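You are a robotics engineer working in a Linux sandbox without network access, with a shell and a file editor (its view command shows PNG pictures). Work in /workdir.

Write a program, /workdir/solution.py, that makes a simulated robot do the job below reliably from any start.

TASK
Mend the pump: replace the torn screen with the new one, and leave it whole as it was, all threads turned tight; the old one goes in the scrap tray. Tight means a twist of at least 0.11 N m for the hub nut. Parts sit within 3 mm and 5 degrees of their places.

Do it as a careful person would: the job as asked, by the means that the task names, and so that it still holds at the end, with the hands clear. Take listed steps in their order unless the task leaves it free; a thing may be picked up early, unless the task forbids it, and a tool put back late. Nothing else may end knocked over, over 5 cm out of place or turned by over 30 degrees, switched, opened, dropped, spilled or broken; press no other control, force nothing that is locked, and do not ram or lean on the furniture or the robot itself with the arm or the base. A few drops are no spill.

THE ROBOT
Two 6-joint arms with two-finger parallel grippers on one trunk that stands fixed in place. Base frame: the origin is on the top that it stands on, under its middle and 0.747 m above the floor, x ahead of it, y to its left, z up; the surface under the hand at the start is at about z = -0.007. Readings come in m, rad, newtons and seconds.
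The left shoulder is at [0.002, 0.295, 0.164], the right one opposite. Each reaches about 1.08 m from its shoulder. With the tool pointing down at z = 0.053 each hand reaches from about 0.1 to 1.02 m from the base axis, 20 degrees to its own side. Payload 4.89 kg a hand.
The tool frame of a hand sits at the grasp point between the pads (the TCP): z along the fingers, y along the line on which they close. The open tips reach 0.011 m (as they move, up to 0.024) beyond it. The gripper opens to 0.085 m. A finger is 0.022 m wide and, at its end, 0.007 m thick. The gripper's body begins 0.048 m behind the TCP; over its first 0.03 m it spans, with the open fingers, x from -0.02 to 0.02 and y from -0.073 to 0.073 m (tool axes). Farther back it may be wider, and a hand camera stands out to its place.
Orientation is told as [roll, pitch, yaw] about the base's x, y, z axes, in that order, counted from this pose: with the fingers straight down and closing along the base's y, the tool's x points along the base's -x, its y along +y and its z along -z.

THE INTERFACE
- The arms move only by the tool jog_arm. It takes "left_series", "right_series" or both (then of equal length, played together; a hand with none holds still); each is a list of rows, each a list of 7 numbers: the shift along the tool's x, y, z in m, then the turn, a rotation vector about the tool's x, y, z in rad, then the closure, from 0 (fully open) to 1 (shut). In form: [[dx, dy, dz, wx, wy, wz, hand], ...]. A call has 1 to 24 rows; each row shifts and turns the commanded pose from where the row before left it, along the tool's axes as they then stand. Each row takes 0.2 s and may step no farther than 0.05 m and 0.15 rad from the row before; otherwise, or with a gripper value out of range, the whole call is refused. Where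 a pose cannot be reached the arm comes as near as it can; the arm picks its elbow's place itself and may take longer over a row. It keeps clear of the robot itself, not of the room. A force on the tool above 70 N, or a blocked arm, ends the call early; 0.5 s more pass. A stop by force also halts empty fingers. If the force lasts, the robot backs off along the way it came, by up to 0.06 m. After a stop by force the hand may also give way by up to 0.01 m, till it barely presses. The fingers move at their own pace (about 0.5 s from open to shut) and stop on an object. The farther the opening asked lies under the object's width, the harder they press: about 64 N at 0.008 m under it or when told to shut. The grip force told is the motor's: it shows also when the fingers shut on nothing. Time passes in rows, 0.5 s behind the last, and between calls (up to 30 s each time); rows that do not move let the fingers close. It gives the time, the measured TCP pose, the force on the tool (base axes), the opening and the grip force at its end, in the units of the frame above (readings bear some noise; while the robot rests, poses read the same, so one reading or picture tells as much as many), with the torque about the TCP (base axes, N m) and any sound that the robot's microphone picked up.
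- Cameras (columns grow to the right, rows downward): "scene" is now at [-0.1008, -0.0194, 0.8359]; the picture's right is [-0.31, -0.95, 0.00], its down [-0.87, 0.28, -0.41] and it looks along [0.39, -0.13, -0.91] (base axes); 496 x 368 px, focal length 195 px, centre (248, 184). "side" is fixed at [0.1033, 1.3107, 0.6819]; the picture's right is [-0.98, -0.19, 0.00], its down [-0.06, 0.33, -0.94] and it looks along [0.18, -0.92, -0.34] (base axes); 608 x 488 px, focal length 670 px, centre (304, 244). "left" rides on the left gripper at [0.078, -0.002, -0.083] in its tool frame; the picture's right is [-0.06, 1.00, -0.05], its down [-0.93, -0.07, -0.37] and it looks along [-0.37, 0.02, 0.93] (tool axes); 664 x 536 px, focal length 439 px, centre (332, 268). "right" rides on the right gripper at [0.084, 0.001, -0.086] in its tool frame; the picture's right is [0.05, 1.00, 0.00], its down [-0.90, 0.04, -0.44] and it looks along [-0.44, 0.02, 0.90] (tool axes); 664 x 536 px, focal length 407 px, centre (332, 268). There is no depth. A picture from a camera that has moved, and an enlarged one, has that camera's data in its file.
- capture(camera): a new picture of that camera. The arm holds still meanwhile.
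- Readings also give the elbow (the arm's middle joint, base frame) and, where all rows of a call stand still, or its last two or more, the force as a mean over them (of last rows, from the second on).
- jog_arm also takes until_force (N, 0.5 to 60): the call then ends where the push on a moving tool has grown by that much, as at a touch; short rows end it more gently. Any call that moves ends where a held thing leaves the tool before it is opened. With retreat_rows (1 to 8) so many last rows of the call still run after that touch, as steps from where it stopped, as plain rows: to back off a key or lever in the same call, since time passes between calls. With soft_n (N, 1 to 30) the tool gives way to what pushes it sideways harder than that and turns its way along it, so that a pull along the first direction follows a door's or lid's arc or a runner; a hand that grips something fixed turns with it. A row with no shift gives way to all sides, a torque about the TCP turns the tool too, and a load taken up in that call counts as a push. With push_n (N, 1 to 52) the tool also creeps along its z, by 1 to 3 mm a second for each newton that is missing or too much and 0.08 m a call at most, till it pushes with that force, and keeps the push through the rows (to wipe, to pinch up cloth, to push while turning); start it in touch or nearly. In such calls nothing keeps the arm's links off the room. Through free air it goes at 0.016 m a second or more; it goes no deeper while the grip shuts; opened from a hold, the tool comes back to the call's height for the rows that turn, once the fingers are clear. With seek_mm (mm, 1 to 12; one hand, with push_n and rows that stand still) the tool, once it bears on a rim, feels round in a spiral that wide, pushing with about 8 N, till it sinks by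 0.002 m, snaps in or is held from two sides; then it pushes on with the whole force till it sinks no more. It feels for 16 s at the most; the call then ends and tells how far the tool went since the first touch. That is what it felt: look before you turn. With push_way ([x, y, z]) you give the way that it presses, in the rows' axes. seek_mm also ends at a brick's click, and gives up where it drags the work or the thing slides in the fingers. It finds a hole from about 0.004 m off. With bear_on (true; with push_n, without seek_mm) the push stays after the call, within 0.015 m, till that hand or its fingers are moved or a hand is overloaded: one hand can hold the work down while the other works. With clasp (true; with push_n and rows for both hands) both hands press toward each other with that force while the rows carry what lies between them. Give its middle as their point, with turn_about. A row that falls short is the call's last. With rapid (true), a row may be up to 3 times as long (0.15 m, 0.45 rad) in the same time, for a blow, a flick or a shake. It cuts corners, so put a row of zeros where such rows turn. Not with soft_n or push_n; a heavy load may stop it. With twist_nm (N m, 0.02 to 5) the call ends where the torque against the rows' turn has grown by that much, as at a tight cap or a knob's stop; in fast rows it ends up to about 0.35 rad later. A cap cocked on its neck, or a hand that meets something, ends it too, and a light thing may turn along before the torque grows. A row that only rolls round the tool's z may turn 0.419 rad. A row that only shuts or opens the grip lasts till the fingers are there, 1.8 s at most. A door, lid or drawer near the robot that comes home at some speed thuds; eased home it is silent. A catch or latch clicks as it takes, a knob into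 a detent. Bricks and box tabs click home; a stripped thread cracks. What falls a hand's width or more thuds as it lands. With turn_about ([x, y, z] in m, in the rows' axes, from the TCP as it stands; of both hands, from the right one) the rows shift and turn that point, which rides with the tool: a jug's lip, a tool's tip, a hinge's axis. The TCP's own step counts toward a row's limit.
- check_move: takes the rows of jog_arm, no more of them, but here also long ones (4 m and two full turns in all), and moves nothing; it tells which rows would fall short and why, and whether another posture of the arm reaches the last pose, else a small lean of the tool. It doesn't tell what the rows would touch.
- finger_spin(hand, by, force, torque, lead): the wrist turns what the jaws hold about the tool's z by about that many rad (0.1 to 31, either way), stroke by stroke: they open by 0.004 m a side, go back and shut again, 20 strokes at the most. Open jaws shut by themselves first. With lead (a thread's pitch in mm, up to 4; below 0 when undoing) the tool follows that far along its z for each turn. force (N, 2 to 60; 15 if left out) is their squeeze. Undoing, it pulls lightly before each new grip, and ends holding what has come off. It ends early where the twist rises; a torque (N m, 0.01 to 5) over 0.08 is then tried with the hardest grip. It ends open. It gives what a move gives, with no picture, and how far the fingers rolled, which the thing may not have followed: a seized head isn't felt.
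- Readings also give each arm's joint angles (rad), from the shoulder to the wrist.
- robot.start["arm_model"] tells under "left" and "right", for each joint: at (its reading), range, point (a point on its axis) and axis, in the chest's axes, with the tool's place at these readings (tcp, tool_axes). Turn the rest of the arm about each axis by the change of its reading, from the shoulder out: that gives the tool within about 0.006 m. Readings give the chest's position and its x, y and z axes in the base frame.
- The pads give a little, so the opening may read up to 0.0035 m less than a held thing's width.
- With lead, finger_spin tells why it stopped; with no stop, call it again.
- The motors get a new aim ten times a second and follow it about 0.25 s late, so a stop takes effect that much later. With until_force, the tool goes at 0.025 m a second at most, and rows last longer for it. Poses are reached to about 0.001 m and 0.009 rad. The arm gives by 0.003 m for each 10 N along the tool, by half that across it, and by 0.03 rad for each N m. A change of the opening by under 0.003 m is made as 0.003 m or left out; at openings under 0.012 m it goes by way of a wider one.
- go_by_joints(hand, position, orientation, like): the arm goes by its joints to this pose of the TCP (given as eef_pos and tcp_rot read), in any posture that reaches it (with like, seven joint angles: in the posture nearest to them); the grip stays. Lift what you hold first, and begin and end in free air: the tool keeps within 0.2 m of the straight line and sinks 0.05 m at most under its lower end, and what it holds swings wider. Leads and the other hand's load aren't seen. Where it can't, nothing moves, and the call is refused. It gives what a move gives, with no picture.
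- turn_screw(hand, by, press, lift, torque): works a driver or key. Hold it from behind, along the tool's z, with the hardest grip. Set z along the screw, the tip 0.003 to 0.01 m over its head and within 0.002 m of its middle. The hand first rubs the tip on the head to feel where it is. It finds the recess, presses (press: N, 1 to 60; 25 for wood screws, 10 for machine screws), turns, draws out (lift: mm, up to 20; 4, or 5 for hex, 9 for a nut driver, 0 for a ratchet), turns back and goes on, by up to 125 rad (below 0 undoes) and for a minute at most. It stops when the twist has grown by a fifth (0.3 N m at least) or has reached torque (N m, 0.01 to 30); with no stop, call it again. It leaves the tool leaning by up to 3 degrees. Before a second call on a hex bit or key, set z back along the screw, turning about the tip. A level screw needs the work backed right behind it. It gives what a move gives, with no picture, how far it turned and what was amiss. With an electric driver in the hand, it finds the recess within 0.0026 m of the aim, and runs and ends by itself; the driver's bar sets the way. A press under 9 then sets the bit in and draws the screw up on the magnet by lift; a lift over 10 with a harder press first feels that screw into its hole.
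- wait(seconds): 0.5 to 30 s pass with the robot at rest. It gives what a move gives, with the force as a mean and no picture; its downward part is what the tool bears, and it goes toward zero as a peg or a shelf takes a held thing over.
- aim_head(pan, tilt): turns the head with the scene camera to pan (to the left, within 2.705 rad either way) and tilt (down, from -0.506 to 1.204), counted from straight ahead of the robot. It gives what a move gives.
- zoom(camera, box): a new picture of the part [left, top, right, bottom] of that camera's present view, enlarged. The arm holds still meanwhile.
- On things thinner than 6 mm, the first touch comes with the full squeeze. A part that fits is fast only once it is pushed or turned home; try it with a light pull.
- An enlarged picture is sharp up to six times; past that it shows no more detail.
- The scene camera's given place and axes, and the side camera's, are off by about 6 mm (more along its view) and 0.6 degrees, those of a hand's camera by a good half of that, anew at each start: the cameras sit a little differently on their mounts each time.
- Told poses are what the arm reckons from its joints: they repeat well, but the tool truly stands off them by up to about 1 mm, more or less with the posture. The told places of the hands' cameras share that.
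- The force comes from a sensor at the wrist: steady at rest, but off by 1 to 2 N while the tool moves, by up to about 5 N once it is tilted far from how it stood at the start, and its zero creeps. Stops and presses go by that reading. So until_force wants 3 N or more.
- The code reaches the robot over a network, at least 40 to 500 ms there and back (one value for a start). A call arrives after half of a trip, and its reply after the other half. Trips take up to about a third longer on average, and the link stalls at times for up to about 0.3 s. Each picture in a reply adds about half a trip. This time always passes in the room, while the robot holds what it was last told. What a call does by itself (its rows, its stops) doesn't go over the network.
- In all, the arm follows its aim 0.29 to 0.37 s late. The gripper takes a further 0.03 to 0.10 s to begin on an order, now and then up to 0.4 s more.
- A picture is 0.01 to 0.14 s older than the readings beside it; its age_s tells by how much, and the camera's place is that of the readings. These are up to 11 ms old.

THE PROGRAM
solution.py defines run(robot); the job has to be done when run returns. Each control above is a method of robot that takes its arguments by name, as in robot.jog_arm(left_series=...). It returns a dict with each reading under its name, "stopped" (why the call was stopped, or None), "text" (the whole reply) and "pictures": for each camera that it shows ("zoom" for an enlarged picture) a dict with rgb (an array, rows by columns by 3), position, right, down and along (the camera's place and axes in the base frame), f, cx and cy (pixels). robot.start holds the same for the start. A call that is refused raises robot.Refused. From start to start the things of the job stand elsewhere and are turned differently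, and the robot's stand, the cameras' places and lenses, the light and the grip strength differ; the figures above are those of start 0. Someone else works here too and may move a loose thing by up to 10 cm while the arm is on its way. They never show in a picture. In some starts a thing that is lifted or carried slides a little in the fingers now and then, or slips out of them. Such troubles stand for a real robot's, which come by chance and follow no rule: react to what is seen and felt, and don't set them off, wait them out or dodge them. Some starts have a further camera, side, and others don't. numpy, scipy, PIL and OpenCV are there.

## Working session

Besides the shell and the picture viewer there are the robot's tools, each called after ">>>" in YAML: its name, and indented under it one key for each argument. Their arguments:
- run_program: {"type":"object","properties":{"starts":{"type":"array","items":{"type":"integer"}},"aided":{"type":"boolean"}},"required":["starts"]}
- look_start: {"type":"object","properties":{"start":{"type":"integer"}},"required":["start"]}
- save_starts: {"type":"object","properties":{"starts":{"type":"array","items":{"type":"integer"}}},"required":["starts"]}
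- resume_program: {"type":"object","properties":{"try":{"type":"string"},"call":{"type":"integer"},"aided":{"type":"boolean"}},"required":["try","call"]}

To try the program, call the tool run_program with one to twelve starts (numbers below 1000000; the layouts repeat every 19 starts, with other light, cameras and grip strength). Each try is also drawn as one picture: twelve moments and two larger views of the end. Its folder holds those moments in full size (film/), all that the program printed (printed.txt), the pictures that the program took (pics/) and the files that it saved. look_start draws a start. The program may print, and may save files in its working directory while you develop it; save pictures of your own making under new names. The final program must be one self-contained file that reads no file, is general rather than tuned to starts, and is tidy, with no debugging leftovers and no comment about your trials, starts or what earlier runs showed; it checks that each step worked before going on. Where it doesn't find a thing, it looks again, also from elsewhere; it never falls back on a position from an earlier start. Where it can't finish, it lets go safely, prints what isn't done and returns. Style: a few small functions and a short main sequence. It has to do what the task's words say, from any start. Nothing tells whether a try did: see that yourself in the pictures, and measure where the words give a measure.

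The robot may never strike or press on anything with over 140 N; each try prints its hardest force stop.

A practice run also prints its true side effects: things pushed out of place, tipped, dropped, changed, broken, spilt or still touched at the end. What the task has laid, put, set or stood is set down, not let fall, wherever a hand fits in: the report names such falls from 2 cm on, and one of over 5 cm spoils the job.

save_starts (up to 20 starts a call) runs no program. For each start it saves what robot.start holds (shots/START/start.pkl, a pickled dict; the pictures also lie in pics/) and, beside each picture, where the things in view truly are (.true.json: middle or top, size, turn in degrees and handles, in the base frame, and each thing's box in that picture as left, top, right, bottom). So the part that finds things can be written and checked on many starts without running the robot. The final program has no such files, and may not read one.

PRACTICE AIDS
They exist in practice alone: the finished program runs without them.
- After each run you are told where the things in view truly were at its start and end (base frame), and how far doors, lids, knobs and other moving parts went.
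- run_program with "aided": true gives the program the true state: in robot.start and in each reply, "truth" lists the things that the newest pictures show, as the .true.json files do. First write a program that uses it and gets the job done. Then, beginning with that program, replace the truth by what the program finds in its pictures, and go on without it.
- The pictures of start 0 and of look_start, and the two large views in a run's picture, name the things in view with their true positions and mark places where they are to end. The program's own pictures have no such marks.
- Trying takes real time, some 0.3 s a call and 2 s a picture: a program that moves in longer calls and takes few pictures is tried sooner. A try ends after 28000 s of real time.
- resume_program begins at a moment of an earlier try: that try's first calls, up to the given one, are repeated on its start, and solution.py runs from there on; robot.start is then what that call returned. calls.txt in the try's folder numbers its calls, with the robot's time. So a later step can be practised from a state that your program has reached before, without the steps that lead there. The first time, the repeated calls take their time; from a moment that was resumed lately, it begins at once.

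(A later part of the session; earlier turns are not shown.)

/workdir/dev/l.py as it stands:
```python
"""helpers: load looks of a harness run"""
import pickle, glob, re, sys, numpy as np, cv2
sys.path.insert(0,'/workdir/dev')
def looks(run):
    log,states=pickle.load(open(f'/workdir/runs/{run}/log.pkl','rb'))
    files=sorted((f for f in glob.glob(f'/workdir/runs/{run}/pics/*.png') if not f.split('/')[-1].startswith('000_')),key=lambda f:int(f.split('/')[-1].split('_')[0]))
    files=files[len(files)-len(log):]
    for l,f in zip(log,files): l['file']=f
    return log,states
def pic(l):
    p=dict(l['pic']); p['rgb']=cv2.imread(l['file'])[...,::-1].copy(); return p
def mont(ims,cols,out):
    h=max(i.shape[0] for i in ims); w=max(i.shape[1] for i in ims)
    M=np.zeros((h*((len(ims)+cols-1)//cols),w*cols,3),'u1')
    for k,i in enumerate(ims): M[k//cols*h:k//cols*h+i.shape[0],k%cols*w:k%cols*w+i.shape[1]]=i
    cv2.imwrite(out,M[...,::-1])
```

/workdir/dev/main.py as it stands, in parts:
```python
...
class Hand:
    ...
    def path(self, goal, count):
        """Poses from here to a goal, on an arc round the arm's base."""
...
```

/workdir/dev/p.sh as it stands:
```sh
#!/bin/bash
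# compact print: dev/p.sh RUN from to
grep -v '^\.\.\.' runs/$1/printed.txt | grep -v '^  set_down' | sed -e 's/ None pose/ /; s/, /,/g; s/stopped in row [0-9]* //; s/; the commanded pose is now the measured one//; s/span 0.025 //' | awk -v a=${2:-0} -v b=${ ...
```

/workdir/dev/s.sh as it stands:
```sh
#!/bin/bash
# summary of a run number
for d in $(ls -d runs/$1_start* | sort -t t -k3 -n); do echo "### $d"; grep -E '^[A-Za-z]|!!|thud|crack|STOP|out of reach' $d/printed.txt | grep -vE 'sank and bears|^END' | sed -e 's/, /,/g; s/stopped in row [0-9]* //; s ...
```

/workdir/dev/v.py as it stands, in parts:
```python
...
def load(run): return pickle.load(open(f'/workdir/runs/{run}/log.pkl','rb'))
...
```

>>> run_program:
  starts: [41,42,44,45,46,47,48,49,50,51,52,53]
  aided: true

```text
start 41: the program ran to its end; ended at 1119 s after 668 calls; force stops 0; side effects: none; picture: runs/034_start41/film.png
truly, at the start (base frame, m): pump housing middle [0.181, 0.167, 0.075], turned -76.0 degrees; new screen middle [0.343, 0.41, 0.008], turned 55.0 degrees; filter guard middle [0.18, 0.167, 0.083], turned -76.0 degrees; spray arm middle [0.18, 0.167, 0.115], turned -76.0 degrees; hub nut middle [0.18, 0.167, 0.132], turned -76.0 degrees; spindle cap middle [0.18, 0.167, 0.152], turned -76.0 degrees; torn screen middle [0.18, 0.167, 0.066], turned -76.0 degrees; scrap tray top [0.329, -0.032, 0.004], turned -94.0 degrees
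truly, at the end (base frame, m): pump housing middle [0.182, 0.166, 0.075], turned -77.0 degrees; new screen middle [0.181, 0.166, 0.066], turned 33.0 degrees; filter guard middle [0.182, 0.166, 0.083], turned -80.0 degrees; spray arm middle [0.182, 0.166, 0.115], turned -77.0 degrees; hub nut middle [0.181, 0.165, 0.132], turned 38.0 degrees; spindle cap middle [0.181, 0.165, 0.152], turned -77.0 degrees; torn screen middle [0.332, -0.032, 0.012], turned -58.0 degrees; scrap tray top [0.329, -0.032, 0.004], turned -94.0 degrees

start 42: the program ran to its end; ended at 612 s after 384 calls; force stops 0; side effects: none; picture: runs/034_start42/film.png
truly, at the start (base frame, m): pump housing middle [0.192, 0.061, 0.077], turned -74.0 degrees; new screen middle [0.078, 0.261, 0.0], turned -19.0 degrees; filter guard middle [0.191, 0.061, 0.086], turned -74.0 degrees; spray arm middle [0.191, 0.061, 0.122], turned -74.0 degrees; hub nut middle [0.191, 0.061, 0.143], turned -130.0 degrees; spindle cap middle [0.191, 0.061, 0.164], turned -74.0 degrees; torn screen middle [0.191, 0.061, 0.066], turned -74.0 degrees; scrap tray top [0.273, -0.133, -0.005], turned -92.0 degrees; soda can middle [0.537, -0.257, 0.052], turned 90.0 degrees; leaflet middle [0.525, 0.204, 0.117], turned -72.0 degrees
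truly, at the end (base frame, m): pump housing middle [0.192, 0.061, 0.077], turned -74.0 degrees; new screen middle [0.151, 0.249, 0.0], turned -18.0 degrees; filter guard middle [0.142, 0.662, 0.002], turned -11.0 degrees; spray arm middle [0.49, 0.61, 0.001], turned 44.0 degrees; hub nut middle [0.27, 0.661, -0.001], turned 163.0 degrees; spindle cap middle [0.35, 0.571, 0.002], turned 23.0 degrees; torn screen middle [0.275, -0.136, 0.004], turned -48.0 degrees; scrap tray top [0.273, -0.133, -0.005], turned -92.0 degrees

start 44: the program ran to its end; ended at 962 s after 565 calls; force stops 0; side effects: none; picture: runs/034_start44/film.png
truly, at the start (base frame, m): pump housing middle [0.154, 0.099, 0.07], turned -89.0 degrees; new screen middle [0.321, 0.325, 0.003], turned -47.0 degrees; filter guard middle [0.153, 0.099, 0.078], turned -89.0 degrees; spray arm middle [0.153, 0.099, 0.11], turned -89.0 degrees; torn screen middle [0.153, 0.099, 0.061], turned -89.0 degrees; scrap tray top [0.252, -0.121, -0.001], turned -82.0 degrees; leaflet middle [0.56, 0.138, 0.121], turned -77.0 degrees; scrap tray middle [0.252, -0.121, 0.007], turned -82.0 degrees
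truly, at the end (base frame, m): pump housing middle [0.154, 0.099, 0.07], turned -89.0 degrees; new screen middle [0.153, 0.099, 0.061], turned -178.0 degrees; filter guard middle [0.153, 0.099, 0.078], turned -89.0 degrees; spray arm middle [0.152, 0.099, 0.11], turned -89.0 degrees; hub nut middle [0.153, 0.099, 0.127], turned 169.0 degrees; spindle cap middle [0.153, 0.099, 0.147], turned -90.0 degrees; torn screen middle [0.253, -0.123, 0.007], turned 13.0 degrees; scrap tray top [0.252, -0.121, -0.001], turned -82.0 degrees

start 45: the program ran to its end; ended at 1243 s after 587 calls; force stops 0; side effects: none; picture: runs/034_start45/film.png
truly, at the start (base frame, m): pump housing middle [0.225, 0.152, 0.083], turned -100.0 degrees; new screen middle [0.327, 0.367, 0.007], turned 142.0 degrees; filter guard middle [0.224, 0.152, 0.092], turned -100.0 degrees; spray arm middle [0.224, 0.152, 0.128], turned -100.0 degrees; hub nut middle [0.224, 0.152, 0.149], turned 88.0 degrees; spindle cap middle [0.224, 0.152, 0.17], turned -100.0 degrees; torn screen middle [0.224, 0.152, 0.072], turned -100.0 degrees; scrap tray top [0.232, -0.075, 0.002], turned -94.0 degrees; ketchup bottle middle [0.464, -0.083, 0.093], turned -114.0 degrees; leaflet middle [0.606, 0.227, 0.124], turned -101.0 degrees
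truly, at the end (base frame, m): pump housing middle [0.225, 0.152, 0.083], turned -100.0 degrees; new screen middle [0.225, 0.153, 0.072], turned 47.0 degrees; filter guard middle [0.225, 0.152, 0.092], turned -99.0 degrees; spray arm middle [0.224, 0.152, 0.128], turned -100.0 degrees; hub nut middle [0.224, 0.152, 0.147], turned -164.0 degrees; spindle cap middle [0.224, 0.152, 0.17], turned -100.0 degrees; torn screen middle [0.234, -0.076, 0.011], turned -73.0 degrees; scrap tray top [0.232, -0.075, 0.002], turned -94.0 degrees

start 46: the program ran to its end; ended at 944 s after 595 calls; force stops 0; side effects: none; picture: runs/034_start46/film.png
truly, at the start (base frame, m): pump housing middle [0.424, 0.078, 0.079], turned -127.0 degrees; new screen middle [0.25, 0.347, 0.001], turned -32.0 degrees; filter guard middle [0.423, 0.079, 0.088], turned -127.0 degrees; spray arm middle [0.423, 0.079, 0.124], turned -127.0 degrees; hub nut middle [0.423, 0.079, 0.146], turned 50.0 degrees; spindle cap middle [0.423, 0.079, 0.167], turned -127.0 degrees; torn screen middle [0.423, 0.079, 0.068], turned -127.0 degrees; scrap tray top [0.294, -0.149, -0.004], turned -92.0 degrees; paper towel roll middle [0.465, 0.383, 0.131], turned -133.0 degrees; leaflet middle [0.676, 0.158, 0.119], turned -95.0 degrees
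truly, at the end (base frame, m): pump housing middle [0.424, 0.078, 0.079], turned -127.0 degrees; new screen middle [0.423, 0.08, 0.068], turned 12.0 degrees; filter guard middle [0.424, 0.08, 0.088], turned -127.0 degrees; spray arm middle [0.424, 0.079, 0.124], turned -126.0 degrees; hub nut middle [0.423, 0.079, 0.144], turned 85.0 degrees; spindle cap middle [0.423, 0.079, 0.167], turned -122.0 degrees; torn screen middle [0.294, -0.149, 0.005], turned -70.0 degrees; scrap tray top [0.294, -0.149, -0.004], turned -92.0 degrees; paper towel roll middle [0.465, 0.383, 0.131], turned -133.0 degrees

start 47: the program ran to its end; ended at 890 s after 546 calls; force stops 0; side effects: none; picture: runs/034_start47/film.png
truly, at the start (base frame, m): pump housing middle [0.264, -0.115, 0.084], turned -96.0 degrees; new screen middle [0.274, -0.34, 0.006], turned 175.0 degrees; filter guard middle [0.263, -0.115, 0.093], turned -96.0 degrees; spray arm middle [0.263, -0.115, 0.129], turned -96.0 degrees; hub nut middle [0.263, -0.115, 0.151], turned 63.0 degrees; spindle cap middle [0.263, -0.115, 0.172], turned -96.0 degrees; torn screen middle [0.263, -0.115, 0.073], turned -96.0 degrees; scrap tray top [0.214, 0.141, 0.001], turned -82.0 degrees; instant noodle cup middle [0.586, -0.455, 0.047], turned -58.0 degrees; leaflet middle [0.552, -0.117, 0.126], turned -66.0 degrees
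truly, at the end (base frame, m): pump housing middle [0.264, -0.116, 0.084], turned -96.0 degrees; new screen middle [0.262, -0.116, 0.073], turned -124.0 degrees; filter guard middle [0.262, -0.116, 0.093], turned -96.0 degrees; spray arm middle [0.263, -0.115, 0.129], turned -96.0 degrees; hub nut middle [0.263, -0.115, 0.149], turned 139.0 degrees; spindle cap middle [0.263, -0.115, 0.172], turned -80.0 degrees; torn screen middle [0.218, 0.142, 0.01], turned -148.0 degrees; scrap tray top [0.214, 0.141, 0.001], turned -82.0 degrees

start 48: the program ran to its end; ended at 880 s after 520 calls; force stops 0; side effects: none; picture: runs/034_start48/film.png
truly, at the start (base frame, m): pump housing middle [0.337, 0.184, 0.082], turned -78.0 degrees; new screen middle [0.388, 0.402, 0.005], turned 133.0 degrees; filter guard middle [0.336, 0.184, 0.091], turned -78.0 degrees; spray arm middle [0.336, 0.184, 0.127], turned -78.0 degrees; torn screen middle [0.336, 0.184, 0.071], turned -78.0 degrees; scrap tray top [0.244, -0.046, 0.0], turned -99.0 degrees; leaflet middle [0.614, 0.186, 0.13], turned -95.0 degrees; chickpeas can middle [0.428, -0.246, 0.051], turned -88.0 degrees
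truly, at the end (base frame, m): pump housing middle [0.337, 0.185, 0.082], turned -78.0 degrees; new screen middle [0.336, 0.184, 0.071], turned 7.0 degrees; filter guard middle [0.336, 0.184, 0.091], turned -78.0 degrees; spray arm middle [0.336, 0.184, 0.127], turned -78.0 degrees; hub nut middle [0.336, 0.184, 0.147], turned -173.0 degrees; spindle cap middle [0.336, 0.184, 0.169], turned -70.0 degrees; torn screen middle [0.246, -0.049, 0.009], turned -57.0 degrees; scrap tray top [0.244, -0.046, 0.0], turned -99.0 degrees

start 49: the program ran to its end; ended at 747 s after 390 calls; force stops 0; side effects: none; picture: runs/034_start49/film.png
truly, at the start (base frame, m): pump housing middle [0.389, 0.15, 0.078], turned -81.0 degrees; new screen middle [0.109, 0.222, 0.0], turned 29.0 degrees; filter guard middle [0.388, 0.149, 0.087], turned -81.0 degrees; spray arm middle [0.388, 0.149, 0.123], turned -81.0 degrees; hub nut middle [0.388, 0.149, 0.146], turned -101.0 degrees; spindle cap middle [0.388, 0.149, 0.166], turned -81.0 degrees; torn screen middle [0.388, 0.149, 0.067], turned -81.0 degrees; scrap tray top [0.277, -0.106, -0.005], turned -88.0 degrees; leaflet middle [0.646, 0.247, 0.125], turned -93.0 degrees; applesauce jar middle [0.481, 0.572, 0.061], turned -177.0 degrees; scrap tray middle [0.277, -0.106, 0.003], turned -88.0 degrees; toilet paper roll middle [0.599, -0.119, 0.041], turned 123.0 degrees
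truly, at the end (base frame, m): pump housing middle [0.389, 0.15, 0.078], turned -81.0 degrees; new screen middle [0.101, 0.276, 0.0], turned 10.0 degrees; filter guard middle [0.14, 0.681, 0.002], turned -10.0 degrees; spray arm middle [0.45, -0.311, 0.002], turned -166.0 degrees; hub nut middle [0.29, 0.651, -0.001], turned 157.0 degrees; spindle cap middle [0.38, 0.42, 0.002], turned -41.0 degrees; torn screen middle [0.279, -0.105, 0.004], turned -9.0 degrees; scrap tray top [0.277, -0.106, -0.005], turned -88.0 degrees

start 50: the program ran to its end; ended at 1106 s after 571 calls; force stops 0; side effects: none; picture: runs/034_start50/film.png
truly, at the start (base frame, m): pump housing middle [0.292, 0.032, 0.078], turned -106.0 degrees; new screen middle [0.375, 0.31, 0.005], turned -170.0 degrees; filter guard middle [0.291, 0.033, 0.086], turned -106.0 degrees; spray arm middle [0.291, 0.033, 0.121], turned -106.0 degrees; torn screen middle [0.291, 0.033, 0.067], turned -106.0 degrees; scrap tray top [0.21, -0.155, 0.0], turned -98.0 degrees; leaflet middle [0.579, 0.088, 0.124], turned -97.0 degrees; applesauce jar middle [0.444, -0.243, 0.066], turned 64.0 degrees; cereal box middle [0.414, -0.492, 0.136], turned -150.0 degrees
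truly, at the end (base frame, m): pump housing middle [0.291, 0.032, 0.078], turned -106.0 degrees; new screen middle [0.29, 0.033, 0.067], turned -157.0 degrees; filter guard middle [0.29, 0.032, 0.086], turned -106.0 degrees; spray arm middle [0.29, 0.032, 0.121], turned -106.0 degrees; hub nut middle [0.291, 0.033, 0.139], turned -123.0 degrees; spindle cap middle [0.291, 0.033, 0.16], turned -107.0 degrees; torn screen middle [0.212, -0.156, 0.009], turned -43.0 degrees; scrap tray top [0.21, -0.155, 0.0], turned -98.0 degrees; cereal box middle [0.414, -0.492, 0.136], turned -150.0 degrees

start 51: the program ran to its end; ended at 956 s after 603 calls; force stops 0; side effects: none; picture: runs/034_start51/film.png
truly, at the start (base frame, m): pump housing middle [0.283, -0.129, 0.071], turned -44.0 degrees; new screen middle [0.245, -0.36, 0.002], turned -174.0 degrees; filter guard middle [0.282, -0.129, 0.08], turned -44.0 degrees; spray arm middle [0.282, -0.129, 0.112], turned -44.0 degrees; hub nut middle [0.282, -0.129, 0.13], turned -44.0 degrees; spindle cap middle [0.282, -0.129, 0.151], turned -44.0 degrees; torn screen middle [0.282, -0.129, 0.061], turned -44.0 degrees; scrap tray top [0.257, 0.177, -0.003], turned -88.0 degrees; leaflet middle [0.51, -0.1, 0.126], turned -92.0 degrees; ketchup bottle middle [0.671, 0.242, 0.088], turned -175.0 degrees
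truly, at the end (base frame, m): pump housing middle [0.283, -0.129, 0.071], turned -44.0 degrees; new screen middle [0.068, -0.124, 0.002], turned -3.0 degrees; filter guard middle [0.282, -0.13, 0.062], turned -44.0 degrees; spray arm middle [0.282, -0.129, 0.095], turned -45.0 degrees; hub nut middle [0.412, -0.43, 0.0], turned -25.0 degrees; spindle cap middle [0.521, -0.491, 0.003], turned -107.0 degrees; torn screen middle [0.258, 0.177, 0.006], turned -68.0 degrees; scrap tray top [0.257, 0.177, -0.003], turned -88.0 degrees

start 52: the program ran to its end; ended at 1013 s after 639 calls; force stops 0; side effects: none; picture: runs/034_start52/film.png
truly, at the start (base frame, m): pump housing middle [0.279, 0.149, 0.079], turned -92.0 degrees; new screen middle [0.293, 0.398, 0.009], turned -100.0 degrees; filter guard middle [0.278, 0.149, 0.088], turned -92.0 degrees; spray arm middle [0.278, 0.149, 0.121], turned -92.0 degrees; hub nut middle [0.278, 0.149, 0.141], turned 165.0 degrees; spindle cap middle [0.278, 0.149, 0.159], turned -92.0 degrees; torn screen middle [0.278, 0.149, 0.069], turned -92.0 degrees; scrap tray top [0.228, -0.136, 0.004], turned -89.0 degrees; water bottle middle [0.474, -0.074, 0.1], turned 178.0 degrees; leaflet middle [0.525, 0.275, 0.127], turned -75.0 degrees; scrap tray middle [0.228, -0.136, 0.013], turned -89.0 degrees
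truly, at the end (base frame, m): pump housing middle [0.274, 0.152, 0.079], turned -92.0 degrees; new screen middle [0.273, 0.152, 0.069], turned 139.0 degrees; filter guard middle [0.272, 0.152, 0.088], turned -92.0 degrees; spray arm middle [0.272, 0.152, 0.121], turned -92.0 degrees; hub nut middle [0.273, 0.152, 0.139], turned 104.0 degrees; spindle cap middle [0.273, 0.152, 0.16], turned -92.0 degrees; torn screen middle [0.226, -0.136, 0.013], turned 12.0 degrees; scrap tray top [0.228, -0.136, 0.004], turned -89.0 degrees

start 53: the program ran to its end; ended at 1021 s after 528 calls; force stops 0; side effects: none; picture: runs/034_start53/film.png
truly, at the start (base frame, m): pump housing middle [0.315, -0.096, 0.086], turned -63.0 degrees; new screen middle [0.301, -0.335, 0.009], turned 57.0 degrees; filter guard middle [0.314, -0.096, 0.095], turned -63.0 degrees; spray arm middle [0.314, -0.096, 0.131], turned -63.0 degrees; hub nut middle [0.314, -0.096, 0.15], turned -63.0 degrees; spindle cap middle [0.314, -0.096, 0.173], turned -63.0 degrees; torn screen middle [0.314, -0.096, 0.074], turned -63.0 degrees; scrap tray top [0.238, 0.157, 0.003], turned -94.0 degrees; leaflet middle [0.574, -0.122, 0.126], turned -102.0 degrees
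truly, at the end (base frame, m): pump housing middle [0.314, -0.096, 0.086], turned -63.0 degrees; new screen middle [0.313, -0.096, 0.074], turned 154.0 degrees; filter guard middle [0.314, -0.096, 0.095], turned -63.0 degrees; spray arm middle [0.313, -0.097, 0.131], turned -63.0 degrees; hub nut middle [0.313, -0.096, 0.15], turned -152.0 degrees; spindle cap middle [0.313, -0.096, 0.173], turned -64.0 degrees; torn screen middle [0.242, 0.155, 0.013], turned -142.0 degrees; scrap tray top [0.238, 0.157, 0.003], turned -94.0 degrees
```

```bash
cd /workdir && dev/s.sh 034 210
```

```text
### runs/034_start41
   !! SLID 246 guard [0.5,-0.3,-7.1,1.0] tcp z 0.3362
   !! SLID 323 guard [1.0,0.7,-8.3,1.0] tcp z 0.3367
guard: the guard has slid in the fingers
   | 329 heard: thud
   !! SLID 329 guard [8.0,-8.8,-295.7,-1.0] tcp z 0.3374
   | STOP 329 (right hand): the held thing left the tool
guard: (right hand): the held thing left the tool
   !! MOVED 370 bearing ring [0.531,-0.109,0.006] -> [0.511,-0.101,0.006] -124.0 0
   !! MOVED 371 bearing ring [0.511,-0.101,0.006] -> [0.458,-0.08,0.006] -124.0 0
ring: the jaws did not shut on the ring
   !! SLID 403 ring [-0.4,-0.0,-128.5,0.0] tcp z 0.1537
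   | STOP 403 (right hand): the held thing left the tool
ring: (right hand): the held thing left the tool
   !! MOVED 424 bearing ring [0.459,-0.08,0.006] -> [0.479,-0.105,0.006] 68.0 180
spray arm: the spray arm has slid in the fingers
The pump is mended.
FINAL housing moved 1.4 mm -1 deg; cap(1,-0.2,0,0) nut(1,-0.0,115,0) spray arm(0,0.1,0,0) ring(2,0.1,177,180) guard(0,-0.0,-3,0) new screen(1,0.1,110,0)
### runs/034_start42
   !! MOVED 285 new screen [0.072,0.258,0.0] -> [0.083,0.264,0.0] -18.0 0
new screen: the jaws did not shut on the new screen
   !! MOVED 300 new screen [0.083,0.264,0.0] -> [0.162,0.266,0.0] -18.0 0
new screen: the jaws did not shut on the new screen
new screen: the jaws did not shut on the new screen
   !! MOVED 345 new screen [0.162,0.266,0.0] -> [0.157,0.257,0.0] -17.0 0
new screen: the jaws did not shut on the new screen
   !! MOVED 361 new screen [0.157,0.257,0.0] -> [0.152,0.247,0.0] -17.0 0
new screen: the jaws did not shut on the new screen
   !! MOVED 382 new screen [0.146,0.237,0.0] -> [0.151,0.249,0.0] -18.0 0
new screen: the jaws did not shut on the new screen
Stopped because every try with the new screen failed. Not done: refit the new screen,refit the guard,refit the ring,refit the spray arm,screw on the nut,press on the cap.
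FINAL housing moved 0.0 mm 0 deg; cap(534,-161.9,97,0) nut(605,-142.4,-123,0) spray arm(625,-120.6,118,0) ring(615,-105.8,110,0) guard(603,-84.3,63,0) new screen(192,-64.8,56,0)
### runs/034_start44
   !! MOVED 42 new screen [0.321,0.325,0.003] -> [0.302,0.282,0.003] -47.0 0
   !! MOVED 43 new screen [0.302,0.282,0.003] -> [0.295,0.267,0.003] -47.0 0
new screen: the new screen has slid in the fingers
The pump is mended.
FINAL housing moved 0.0 mm 0 deg; cap(1,-0.2,-1,0) nut(1,-0.0,-102,0) spray arm(2,0.1,0,0) ring(2,0.1,-8,0) guard(1,-0.0,0,0) new screen(1,0.1,-89,0)
### runs/034_start45
   !! SLID 174 nut [-0.9,-0.4,3.4,0.0] tcp z 0.0221
   !! SLID 286 new screen [-3.7,-0.2,-0.2,1.0] tcp z 0.3356
new screen: the new screen has slid in the fingers
The pump is mended.
FINAL housing moved 0.0 mm 0 deg; cap(1,-0.0,0,0) nut(1,-0.6,-64,0) spray arm(1,-0.9,0,0) ring(0,-0.2,2,0) guard(0,0.2,1,0) new screen(1,0.6,147,0)
### runs/034_start46
new screen: the jaws did not shut on the new screen
   !! MOVED 287 new screen [0.249,0.352,0.001] -> [0.247,0.369,0.001] -34.0 0
   | STOP 287 (left hand): the held thing left the tool
new screen: (left hand): the held thing left the tool
   !! SLID 313 new screen [-2.4,-1.6,-72.7,0.0] tcp z 0.1738
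   | STOP 313 (left hand): the held thing left the tool
new screen: (left hand): the held thing left the tool
   !! MOVED 388 spray arm [0.24,0.681,0.003] -> [0.213,0.659,0.003] 15.0 0
   !! MOVED 389 spray arm [0.213,0.659,0.003] -> [0.169,0.623,0.003] 14.0 0
spray arm: something is in the way of gripping the spray arm
The pump is mended.
FINAL housing moved 0.0 mm 0 deg; cap(1,0.2,5,0) nut(1,-0.1,-148,0) spray arm(1,-0.0,1,0) ring(1,0.0,1,0) guard(2,-0.3,0,0) new screen(2,0.5,139,0)
### runs/034_start47
   !! SLID 235 guard [1.4,-0.3,-3.6,0.0] tcp z 0.0343
   !! MOVED 511 spindle cap [0.401,-0.49,0.008] -> [0.341,-0.482,0.008] -164.0 0
   !! MOVED 512 spindle cap [0.341,-0.482,0.008] -> [0.327,-0.481,0.008] -164.0 0
The pump is mended.
FINAL housing moved 1.0 mm 0 deg; cap(1,0.2,16,0) nut(1,-0.1,-125,0) spray arm(1,-0.0,0,0) ring(2,0.0,-4,0) guard(2,-0.3,0,0) new screen(2,0.5,-28,0)
### runs/034_start48
   !! SLID 160 nut [-1.8,0.4,4.8,0.0] tcp z 0.3326
   !! SLID 304 guard [0.7,0.3,-3.9,1.0] tcp z 0.1194
The pump is mended.
FINAL housing moved 1.0 mm 0 deg; cap(1,-0.9,8,0) nut(1,-0.2,-95,0) spray arm(1,-1.3,0,0) ring(1,-0.4,2,0) guard(1,-0.8,0,0) new screen(1,-0.2,85,0)
### runs/034_start49
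   !! MOVED 285 new screen [0.109,0.222,0.0] -> [0.084,0.275,0.0] 9.0 0
new screen: the jaws did not shut on the new screen
   !! MOVED 310 new screen [0.084,0.275,0.0] -> [0.1,0.278,0.0] 10.0 0
   !! MOVED 311 new screen [0.1,0.278,0.0] -> [0.113,0.28,0.0] 10.0 0
new screen: the jaws did not shut on the new screen
   !! MOVED 330 new screen [0.113,0.28,0.0] -> [0.101,0.276,0.0] 9.0 0
   !! MOVED 331 new screen [0.101,0.276,0.0] -> [0.088,0.272,0.0] 9.0 0
new screen: the jaws did not shut on the new screen
   !! MOVED 351 new screen [0.086,0.276,0.0] -> [0.099,0.278,0.0] 11.0 0
new screen: the jaws did not shut on the new screen
new screen: the jaws did not shut on the new screen
new screen: the jaws did not shut on the new screen
Stopped because every try with the new screen failed. Not done: refit the new screen,refit the guard,refit the ring,refit the spray arm,screw on the nut,press on the cap.
FINAL housing moved 0.0 mm 0 deg; cap(270,-163.8,40,0) nut(511,-144.1,-122,0) spray arm(465,-122.0,-85,0) ring(412,-107.0,67,0) guard(586,-85.3,71,0) new screen(314,-65.5,91,0)
### runs/034_start50
   !! SLID 293 new screen [9.2,-26.8,-88.8,13.0] tcp z 0.1385
   | STOP 293 (left hand): the held thing left the tool
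new screen: (left hand): the held thing left the tool
   !! SLID 294 new screen [2.5,1.9,-14.8,-13.0] tcp z 0.1383
The pump is mended.
FINAL housing moved 1.0 mm 0 deg; cap(1,-0.4,-1,0) nut(1,0.2,-17,0) spray arm(1,-0.0,0,0) ring(0,-0.8,0,0) guard(1,-0.4,0,0) new screen(1,0.2,-51,0)
### runs/034_start51
   | 284 heard: thud
   !! SLID 284 new screen [-32.0,148.5,-166.2,58.0] tcp z 0.2489
   | STOP 284 (right hand): the held thing left the tool
new screen: (right hand): the held thing left the tool
   !! MOVED 285 new screen [0.132,-0.096,0.051] -> [0.068,-0.124,0.002] -3.0 0
   !! SLID 285 new screen [-52.5,45.9,-48.8,-58.0] tcp z 0.2487
nut: the spray arm cannot be made out
nut: the spray arm cannot be made out
nut: the spray arm cannot be made out
nut: the spray arm cannot be made out
nut: the spray arm cannot be made out
nut: the spray arm cannot be made out
Stopped because every try with the nut failed. Not done: screw on the nut,press on the cap.
FINAL housing moved 0.0 mm 0 deg; cap(433,-147.8,-63,0) nut(327,-130.0,19,0) spray arm(1,-18.1,-1,0) ring(1,-17.5,3,0) guard(1,-17.0,0,0) new screen(215,-59.1,41,0)
### runs/034_start52
nut: the jaws lost the nut
The pump is mended.
FINAL housing moved 5.8 mm 0 deg; cap(1,1.2,0,0) nut(1,0.2,-164,0) spray arm(2,0.2,0,0) ring(2,-0.2,1,0) guard(2,0.5,0,0) new screen(1,0.5,-129,0)
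### runs/034_start53
The pump is mended.
FINAL housing moved 1.0 mm 0 deg; cap(1,-0.9,-1,0) nut(1,-0.2,-89,0) spray arm(1,-0.3,0,0) ring(1,-0.4,2,0) guard(0,0.2,0,0) new screen(1,0.8,-143,0)
```

```bash
cd /workdir && dev/p.sh 034_start42 268 335 210; echo; dev/p.sh 034_start49 268 312 210
```

```text
     match 273 housing score 0.85 (0.1896,0.0631) err mm (-2.4+2.1j) dz -0.1
     match 279 new screen score 0.60 (0.0765,0.2632) err mm (-1.5+2.2j) dz 9.0
    feel 283  left False pose [0.0769,0.2642,0.0077,-0.005,0.55,-1.11] F [2.1,1.1,1.8] Tz 0.24 w 0.0508 0.1 
   !! MOVED 285 new screen [0.072,0.258,0.0] -> [0.083,0.264,0.0] -18.0 0
new screen: the jaws did not shut on the new screen
     match 291 housing score 0.87 (0.1896,0.0631) err mm (-2.4+2.1j) dz -0.1
     match 297 new screen score 0.61 (0.0818,0.2659) err mm (-1.2+1.9j) dz 9.0
   !! MOVED 300 new screen [0.083,0.264,0.0] -> [0.162,0.266,0.0] -18.0 0
    feel 300  left False pose [0.082,0.2654,0.0079,0.0,0.55,-1.248] F [2.7,1.0,2.1] Tz 0.24 w 0.0512 0.1 
new screen: the jaws did not shut on the new screen
     match 308 housing score 0.86 (0.1894,0.0629) err mm (-2.6+1.9j) dz -0.1
     match 314 new screen score 0.06 (0.1052,0.2526) err mm (-56.8-13.4j) dz 9.0
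     match 318 new screen span 0.17 score 0.88 (0.1573,0.2673) err mm (-4.7+1.3j) dz 9.0
  search 318 new screen left True (0.1573,0.2673) toppled 0 ([0.162,0.266,0.0],-18.0,0,-0.009)
     match 322 new screen score 0.65 (0.1593,0.2665) err mm (-2.7+0.5j) dz 9.0
    feel 326  left False pose [0.1598,0.2665,0.0071,0.004,0.545,-0.447] F [2.8,1.0,2.6] Tz 0.21 w 0.0512 0.0 
new screen: the jaws did not shut on the new screen
     match 334 housing score 0.87 (0.1895,0.0630) err mm (-2.5+2j) dz -0.1

  sight_tray 268 torn screen right (0.2764,-0.1061) [0.277,-0.106,0.003]
== call 268 t 544.3 refit ('new screen',)
     match 274 housing score 0.82 (0.3875,0.1505) err mm (-1.5+0.5j) dz 0.1
     match 280 new screen score 0.76 (0.1088,0.2227) err mm (-0.2+0.7j) dz 9.0
    feel 284  left False pose [0.1082,0.2219,0.0079,-0.005,0.548,-1.148] F [-1.9,0.5,-1.2] Tz -0.13 w 0.0515 0.0 
   !! MOVED 285 new screen [0.109,0.222,0.0] -> [0.084,0.275,0.0] 9.0 0
new screen: the jaws did not shut on the new screen
     match 292 housing score 0.82 (0.3874,0.1505) err mm (-1.6+0.5j) dz 0.1
     match 297 new screen score 0.09 (0.0868,0.2236) err mm (2.8-51.4j) dz 9.0
     match 301 new screen span 0.17 score 0.86 (0.0848,0.2750) err mm (0.8-0j) dz 9.0
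  search 301 new screen left True (0.0848,0.2750) toppled 0 ([0.084,0.275,0.0],9.0,0,-0.009)
     match 305 new screen score 0.74 (0.0841,0.2768) err mm (0.1+1.8j) dz 9.0
    feel 309  left False pose [0.0846,0.2774,0.0078,-0.003,0.548,-1.405] F [-0.8,-0.4,-0.6] Tz -0.07 w 0.0513 0.0 
   !! MOVED 310 new screen [0.084,0.275,0.0] -> [0.1,0.278,0.0] 10.0 0
   !! MOVED 311 new screen [0.1,0.278,0.0] -> [0.113,0.28,0.0] 10.0 0
new screen: the jaws did not shut on the new screen
```

```bash
cd /workdir && dev/p.sh 034_start51 268 305 210; echo; dev/p.sh 034_start46 268 312 210
```

```text
     match 272 housing score 0.81 (0.2797,-0.1322) err mm (-3.3-3.2j) dz -0.2
     match 277 new screen score 0.80 (0.2421,-0.3587) err mm (-2.9+1.3j) dz 7.0
    feel 280  right False pose [0.243,-0.3584,0.007,0.005,0.555,-0.03] F [1.2,0.4,0.6] Tz 0.05 w 0.0476 0.0 
  close_on 281 new screen right  [0.2433,-0.3584,0.0074,0.008,0.553,-0.028] F [2.1,-1.0,2.5] Tz 0.06 w 0.0308 50.2 ([0.245,-0.358,0.002],-173.0,0,-0.007)
  lift 282 new screen right  [0.2427,-0.3586,0.3108,0.005,0.555,-0.03] F [1.9,1.0,-0.8] Tz 0.1 w 0.0304 49.5 ([0.244,-0.358,0.305],-173.0,1,0.295)
   | 284 heard: thud
   !! SLID 284 new screen [-32.0,148.5,-166.2,58.0] tcp z 0.2489
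   | STOP 284 (right hand): the held thing left the tool
new screen: (right hand): the held thing left the tool
   !! MOVED 285 new screen [0.132,-0.096,0.051] -> [0.068,-0.124,0.002] -3.0 0
   !! SLID 285 new screen [-52.5,45.9,-48.8,-58.0] tcp z 0.2487
  let_go 286 new screen right  [0.2796,-0.132,0.2224,0.002,0.548,1.131] F [2.1,0.0,1.4] Tz -0.15 w 0.0472 0.1 ([0.068,-0.124,0.002],-3.0,0,-0.007)
     match 290 new screen span 0.01 score 0.39 (0.2808,-0.1330) err mm (212.8-9j) dz 58.6
  find_fallen 290 new screen right  [0.3094,-0.0678,0.3498,-0.002,0.274,1.129] F [0.8,0.0,0.7] Tz -0.05 w 0.0852 0.1 ([0.068,-0.124,0.002],-3.0,0,-0.007)
== call 290 t 539.7 refit ('guard',)
     match 294 new screen score 0.33 (0.2830,-0.1335) err mm (215-9.5j) dz 58.6
     match 300 guard score 0.89 (0.2891,-0.5115) err mm (-2.9-0.5j) dz -0.2
     turn guard 39.0 err 0.5
    feel 304  right False pose [0.2887,-0.5119,0.0012,-0.002,0.545,0.679] F [2.8,0.9,1.3] Tz -0.05 w 0.0504 0.1 
  close_on 305 guard right  [0.2887,-0.5118,0.0013,-0.002,0.543,0.677] F [2.9,0.8,1.4] Tz -0.09 w 0.0335 49.2 ([0.291,-0.511,0.003],-74.0,0,-0.007)

    feel 268  left False pose [0.2489,0.3483,0.009,0.004,0.548,-0.541] F [0.2,0.8,-0.6] Tz 0.06 w 0.0508 0.1 
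new screen: the jaws did not shut on the new screen
     match 276 housing score 0.84 (0.4245,0.0798) err mm (0.5+1.8j) dz 0.1
     match 282 new screen score 0.70 (0.2478,0.3534) err mm (-1.2+1.4j) dz 8.0
    feel 286  left False pose [0.2482,0.3537,0.0073,0.004,0.553,-0.704] F [-0.3,0.4,-0.9] Tz 0.01 w 0.0516 0.0 
   !! MOVED 287 new screen [0.249,0.352,0.001] -> [0.247,0.369,0.001] -34.0 0
   | STOP 287 (left hand): the held thing left the tool
new screen: (left hand): the held thing left the tool
     match 293 housing score 0.83 (0.4244,0.0802) err mm (0.4+2.2j) dz 0.1
     match 299 new screen score 0.69 (0.2465,0.3699) err mm (-0.5+0.9j) dz 8.0
     match 301 new screen score 0.69 (0.2464,0.3705) err mm (-0.6+1.5j) dz 8.0
    feel 305  left False pose [0.246,0.37,0.0073,0.0,0.55,-0.799] F [0.3,0.4,-0.2] Tz 0.03 w 0.0512 0.0 
  close_on 306 new screen left  [0.2462,0.3699,0.0078,0.003,0.548,-0.797] F [0.7,0.1,1.9] Tz 0.02 w 0.034 79.4 ([0.247,0.369,0.001],-32.0,0,-0.008)
  lift 308 new screen left  [0.2451,0.3713,0.3097,0.004,0.55,-0.797] F [0.0,-0.4,-1.9] Tz -0.04 w 0.0335 38.7 ([0.245,0.371,0.303],-30.0,1,0.291)
     match 312 new screen span 0.02 score 0.13 (0.4338,0.0756) err mm (8.8-4.4j) dz 11.3
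```

```bash
cd /workdir && python3 - <<'EOF'
import sys,glob; sys.path.insert(0,'/workdir/dev')
from l import *
import main as M
N={'cap':'spindle cap','nut':'hub nut','ring':'bearing ring','guard':'filter guard','housing':'pump housing'}
res={}
for d in glob.glob('runs/034_*')+glob.glob('runs/027_*')+glob.glob('runs/022_*'):
    log,_=pickle.load(open(d+'/log.pkl','rb'))
    for l in log:
        for name,near,z,span,s,xy,sc in l.get('m',[]):
            t=l['truth'].get(N.get(name,name))
            if not t or span!=0.025: continue
            ok=abs(xy-complex(*t['centre'][:2]))<0.007 and abs(z-t['foot_top_z'][0])<0.012
            res.setdefault((name,'pump' if z>0.03 else 'bench',bool(ok)),[]).append(s)
for k in sorted(res): v=np.sort(res[k]); print(k,len(v),(v[:4] if k[2] else v[-4:]).round(2),np.median(v).round(2))
log,_=looks('034_start51'); log2,_=looks('034_start53')
ims=[pic(l)['rgb'] for l in log if l['n'] in(290,294)]+[pic(l)['rgb'] for l in log2 if any(m[0]=='new screen' and 0.03<m[2]<0.1 for m in l.get('m',[]))][:1]
mont(ims,3,'m.png')
EOF
```

```text
('cap', 'bench', False) 3 [ 0. -0.  0.] 0.0
('cap', 'bench', True) 28 [0.57 0.58 0.58 0.59] 0.62
('cap', 'pump', True) 43 [0.48 0.5  0.51 0.53] 0.58
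('guard', 'bench', True) 32 [0.79 0.81 0.82 0.83] 0.85
('guard', 'pump', False) 2 [0.52 0.53] 0.52
('guard', 'pump', True) 105 [0.59 0.59 0.67 0.67] 0.74
('housing', 'bench', True) 55 [0.76 0.77 0.77 0.79] 0.83
('new screen', 'bench', False) 3 [0.06 0.07 0.09] 0.07
('new screen', 'bench', True) 60 [0.32 0.6  0.61 0.63] 0.88
('new screen', 'pump', False) 1 [0.33] 0.33
('new screen', 'pump', True) 31 [0.69 0.72 0.73 0.73] 0.76
('nut', 'bench', True) 30 [0.6  0.62 0.62 0.63] 0.66
('nut', 'pump', True) 187 [0.41 0.41 0.41 0.42] 0.51
('ring', 'bench', False) 7 [0.   0.01 0.36 0.78] 0.0
('ring', 'bench', True) 38 [0.74 0.74 0.75 0.75] 0.79
('ring', 'pump', False) 1 [0.38] 0.38
('ring', 'pump', True) 67 [0.4  0.41 0.41 0.42] 0.47
('spray arm', 'bench', False) 2 [0.02 0.07] 0.05
('spray arm', 'bench', True) 33 [0.59 0.6  0.6  0.61] 0.63
('spray arm', 'pump', False) 37 [0.3  0.3  0.3  0.31] 0.29
('spray arm', 'pump', True) 97 [0.49 0.49 0.5  0.5 ] 0.55
('torn screen', 'bench', True) 34 [0.74 0.74 0.76 0.77] 0.81
('torn screen', 'pump', True) 34 [0.55 0.56 0.56 0.57] 0.62
```

View /workdir/m.png

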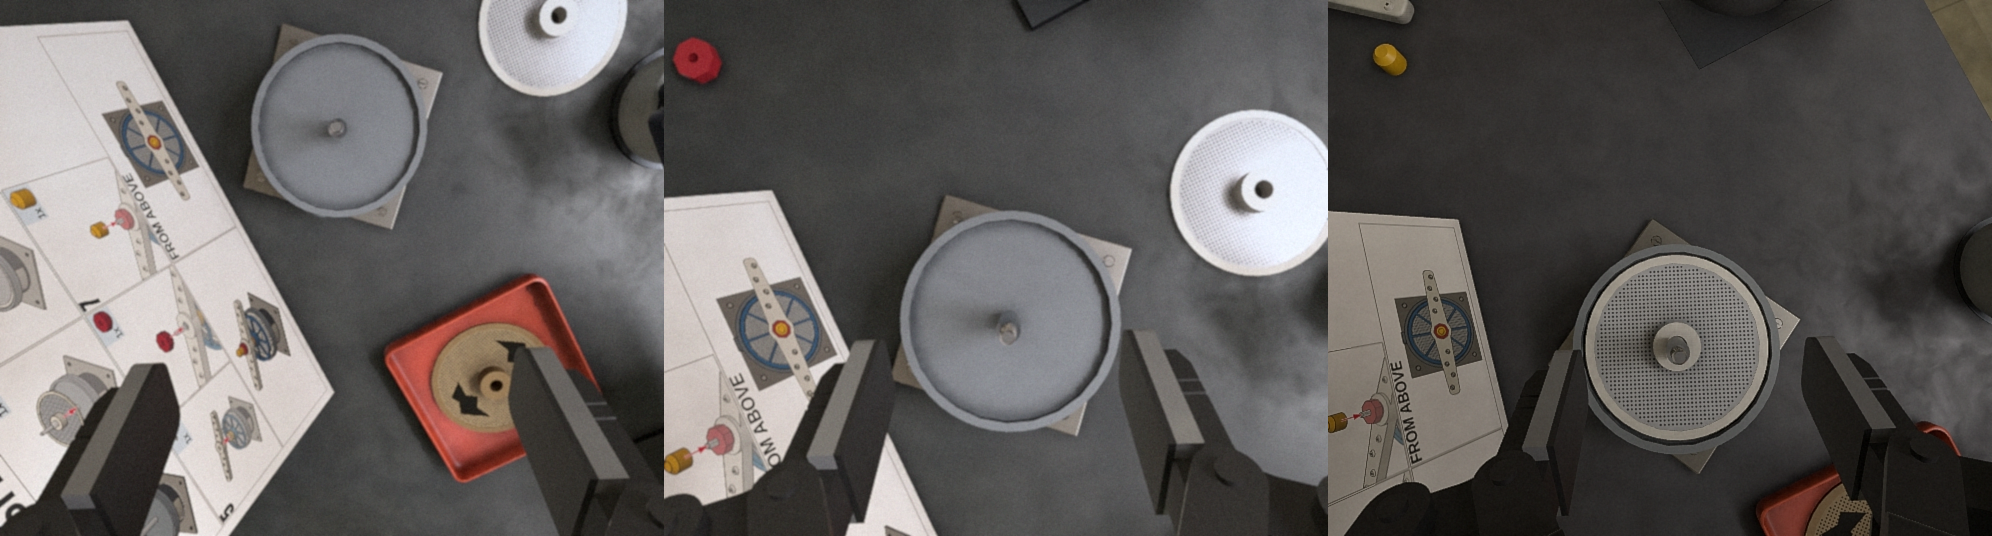

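```bash
cd /workdir && dev/p.sh 034_start41 315 445 200 | grep -vE 'turn|feel|sil'; echo; dev/p.sh 034_start52 95 200 200 | grep -vE 'turn|feel|sil|match'
```

```text
     match 318 guard score 0.87 (0.1504,-0.1800) err mm (-0.6-1j) dz -0.6
  close_on 322 guard right  [0.1503,-0.1795,0.0071,-0.003,0.544,0.852] F [1.3,-1.3,0.5] Tz -0.12 w 0.0324 35.5 ([0.151,-0.179,0.009],27.0,0,0.0)
   !! SLID 323 guard [1.0,0.7,-8.3,1.0] tcp z 0.3367
  lift 323 guard right  [0.1502,-0.1807,0.3104,-0.003,0.546,0.852] F [1.4,-1.7,-0.5] Tz -0.15 w 0.0324 33.7 ([0.151,-0.179,0.304],26.0,1,0.293)
     match 327 guard span 0.02 score 0.29 (0.1846,0.1652) err mm (3.6-0.8j) dz 8.8
guard: the guard has slid in the fingers
  spare_place 328 guard right cost 0.34 (0.1500,-0.1800) 0.86
   | 329 heard: thud
   !! SLID 329 guard [8.0,-8.8,-295.7,-1.0] tcp z 0.3374
   | STOP 329 (right hand): the held thing left the tool
guard: (right hand): the held thing left the tool
  let_go 331 guard right  [0.153,-0.1635,0.311,0.0,0.554,0.724] F [1.3,-0.4,0.0] Tz -0.09 w 0.0497 0.0 ([0.166,-0.163,0.009],27.0,0,0.0)
     match 334 guard span 0.17 score 0.88 (0.1644,-0.1630) err mm (-1.6+0j) dz -0.6
  search 334 guard right True (0.1644,-0.1630) toppled 0 ([0.166,-0.163,0.009],27.0,0,0.0)
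  find_fallen 334 guard right  [0.2061,-0.1161,0.3503,-0.002,0.274,0.724] F [0.4,-1.5,-0.6] Tz -0.06 w 0.0851 0.1 ([0.166,-0.163,0.009],27.0,0,0.0)
     match 338 new screen score 0.76 (0.1802,0.1670) err mm (0.2+1j) dz 0.2
     match 343 guard score 0.86 (0.1652,-0.1637) err mm (-0.8-0.7j) dz -0.6
  close_on 347 guard right  [0.1656,-0.1634,0.0071,0.0,0.552,0.862] F [1.4,-1.8,0.5] Tz -0.13 w 0.0324 36.1 ([0.166,-0.163,0.009],27.0,0,0.0)
  lift 348 guard right  [0.1655,-0.1637,0.3103,0.0,0.552,0.862] F [1.4,-1.4,-0.7] Tz -0.14 w 0.0324 35.5 ([0.166,-0.163,0.313],27.0,0,0.303)
     match 352 guard span 0.02 score 0.56 (0.1803,0.1679) err mm (0.3+0.9j) dz -0.3
  thread_on 353 guard right  [0.1808,0.1671,0.0809,-0.002,0.546,-0.941] F [1.5,-0.3,1.8] Tz -0.03 w 0.0324 34.9 ([0.181,0.167,0.083],-76.0,0,0.074)
  let_go 355 guard right  [0.1806,0.1671,0.1759,-0.002,0.546,-0.941] F [1.4,0.4,0.2] Tz -0.01 w 0.0497 0.1 ([0.181,0.167,0.083],-76.0,0,0.074)
     match 359 guard score 0.74 (0.1808,0.1673) err mm (-0.2+0.3j) dz -0.8
== call 359 t 617.3 refit ('ring',)
     match 362 guard score 0.75 (0.1810,0.1674) err mm (-0+0.4j) dz -0.8
     match 369 ring score 0.80 (0.5307,-0.1099) err mm (-0.3-0.9j) dz -0.6
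   !! MOVED 370 bearing ring [0.531,-0.109,0.006] -> [0.511,-0.101,0.006] -124.0 0
   !! MOVED 371 bearing ring [0.511,-0.101,0.006] -> [0.458,-0.08,0.006] -124.0 0
ring: the jaws did not shut on the ring
     match 382 guard score 0.74 (0.1807,0.1674) err mm (-0.3+0.4j) dz -0.8
     match 389 ring score 0.00 (0.5065,-0.1340) err mm (48.5-54j) dz -0.6
     match 393 ring span 0.17 score 0.91 (0.4577,-0.0794) err mm (-0.3+0.6j) dz -0.6
  search 393 ring right True (0.4577,-0.0791) toppled 0j ([0.458,-0.08,0.006],-124.0,0,0.0)
     match 398 ring score 0.78 (0.4580,-0.0812) err mm (-0-1.2j) dz -0.6
  close_on 402 ring right  [0.4582,-0.0814,0.0013,-0.005,0.005,0.707] F [0.5,-0.7,0.6] Tz -0.01 w 0.0283 35.4 ([0.459,-0.08,0.006],-123.0,0,0.0)
   !! SLID 403 ring [-0.4,-0.0,-128.5,0.0] tcp z 0.1537
   | STOP 403 (right hand): the held thing left the tool
ring: (right hand): the held thing left the tool
  let_go 405 ring right  [0.4586,-0.0811,0.13,0.0,0.002,0.707] F [0.0,-0.3,-0.6] Tz -0.02 w 0.0444 0.1 ([0.459,-0.08,0.006],-123.0,0,0.0)
     match 408 ring span 0.17 score 0.89 (0.4787,-0.1050) err mm (19.7-25j) dz -0.6
  search 408 ring right True (0.4793,-0.1049) toppled 0j ([0.459,-0.08,0.006],-123.0,0,0.0)
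  find_fallen 408 ring right  [0.4585,-0.081,0.3502,0.0,0.002,0.707] F [0.1,-0.8,-0.3] Tz -0.02 w 0.0851 0.0 ([0.459,-0.08,0.006],-123.0,0,0.0)
     match 413 guard score 0.75 (0.1807,0.1675) err mm (-0.3+0.5j) dz -0.8
     match 420 ring score 0.78 (0.4788,-0.1062) err mm (19.8-26.2j) dz -0.6
   !! MOVED 424 bearing ring [0.459,-0.08,0.006] -> [0.479,-0.105,0.006] 68.0 180
  close_on 424 ring right  [0.4787,-0.1063,0.0017,0.007,-0.003,0.637] F [0.4,-0.3,1.0] Tz -0.01 w 0.0288 35.7 ([0.479,-0.105,0.006],68.0,180,0.0)
  lift 425 ring right  [0.4784,-0.1075,0.3097,0.0,-0.001,0.637] F [0.5,-0.9,-0.8] Tz -0.03 w 0.0288 35.8 ([0.479,-0.107,0.314],68.0,180,0.308)
     match 429 ring span 0.02 score 0.59 (0.1815,0.1670) err mm (0.5-1j) dz -0.3
  thread_on 430 ring right  [0.1817,0.1679,0.0946,-0.002,-0.005,1.365] F [0.6,-1.7,0.8] Tz 0.0 w 0.0276 35.8 ([0.181,0.168,0.099],100.0,180,0.093)
  let_go 432 ring right  [0.1812,0.1673,0.1756,-0.002,-0.005,1.365] F [0.7,-0.5,-0.7] Tz -0.02 w 0.0449 0.1 ([0.181,0.168,0.099],100.0,180,0.093)
== call 432 t 727.3 refit ('spray arm',)
     match 436 ring score 0.47 (0.1817,0.1671) err mm (0.7-0.9j) dz -0.9
     match 442 spray arm score 0.64 (0.5010,-0.2503) err mm (-1-0.3j) dz -0.6

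  lift 99 cap left  [0.278,0.1496,0.31,0.0,0.002,-0.89] F [-0.5,0.3,-0.4] Tz -0.01 w 0.0213 37.4 ([0.278,0.15,0.319],-92.0,0,0.309)
  spare_place 99 cap left cost 0.15 (0.3200,0.6200) 0.66
  let_go 105 cap left  [0.3197,0.6205,0.0502,0.002,0.004,0.658] F [0.5,0.5,-0.4] Tz -0.01 w 0.0371 0.0 ([0.32,0.621,0.01],-3.0,0,0.0)
== call 105 t 165.4 unscrew ('nut',)
  spare_place 105 nut left cost 0.33 (0.2400,0.6800) 0.97
  spare_place 105 nut right cost 0.15 (0.4600,-0.2600) 0.38
  touch 116  left 0.14800000000000002 pose [0.2782,0.1485,0.178,-0.002,-0.002,-0.787] F [0.1,0.1,-0.4] Tz -0.02 w 0.0185 0.2 
  close_on 123 nut left  [0.2771,0.1494,0.1374,-0.002,0.0,-0.663] F [-0.8,0.7,3.5] Tz -0.01 w 0.0304 60.2 ([0.278,0.149,0.141],165.0,0,0.133)
     stroke 128 z 0.1379 F [5.9,-4.5,-6.3] Tz -0.04 w 0.0304 ([0.278,0.149,0.141],-51.0,0,0.134)
     stroke 134 z 0.1383 F [1.5,-0.8,-8.7] Tz 0.03 w 0.0304 ([0.278,0.149,0.142],-141.0,0,0.135)
     stroke 140 z 0.1392 F [1.2,-1.0,-9.4] Tz 0.03 w 0.0304 ([0.278,0.149,0.143],129.0,0,0.136)
     stroke 146 z 0.1398 F [1.3,-0.7,-9.2] Tz 0.02 w 0.0304 ([0.277,0.149,0.144],39.0,0,0.137)
     stroke 152 z 0.1413 F [1.4,-0.7,-8.8] Tz 0.03 w 0.0304 ([0.277,0.149,0.145],-51.0,0,0.137)
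     stroke 158 z 0.1418 F [1.3,-0.8,-8.9] Tz 0.02 w 0.0304 ([0.277,0.149,0.146],-141.0,0,0.138)
     stroke 164 z 0.1443 F [-0.3,-0.1,-0.3] Tz -0.01 w 0.0308 ([0.277,0.149,0.148],129.0,0,0.141)
     stroke 170 z 0.1453 F [-0.5,0.1,0.0] Tz -0.02 w 0.0304 ([0.277,0.149,0.149],39.0,0,0.141)
     stroke 176 z 0.1474 F [-0.5,-0.4,-0.7] Tz 0.0 w 0.0304 ([0.277,0.149,0.149],-52.0,0,0.142)
     stroke 182 z 0.1477 F [-0.3,0.0,-0.5] Tz -0.01 w 0.0304 ([0.277,0.149,0.149],-141.0,0,0.141)
     stroke 188 z 0.1485 F [-0.3,-0.1,-0.4] Tz -0.01 w 0.0304 ([0.277,0.149,0.149],129.0,0,0.141)
     stroke 194 z 0.1491 F [-0.1,-0.3,-0.2] Tz -0.01 w 0.0304 ([0.278,0.149,0.149],38.0,0,0.141)
     stroke 200 z 0.1504 F [-0.2,-0.1,-0.6] Tz 0.0 w 0.0304 ([0.277,0.149,0.149],-51.0,0,0.141)
```

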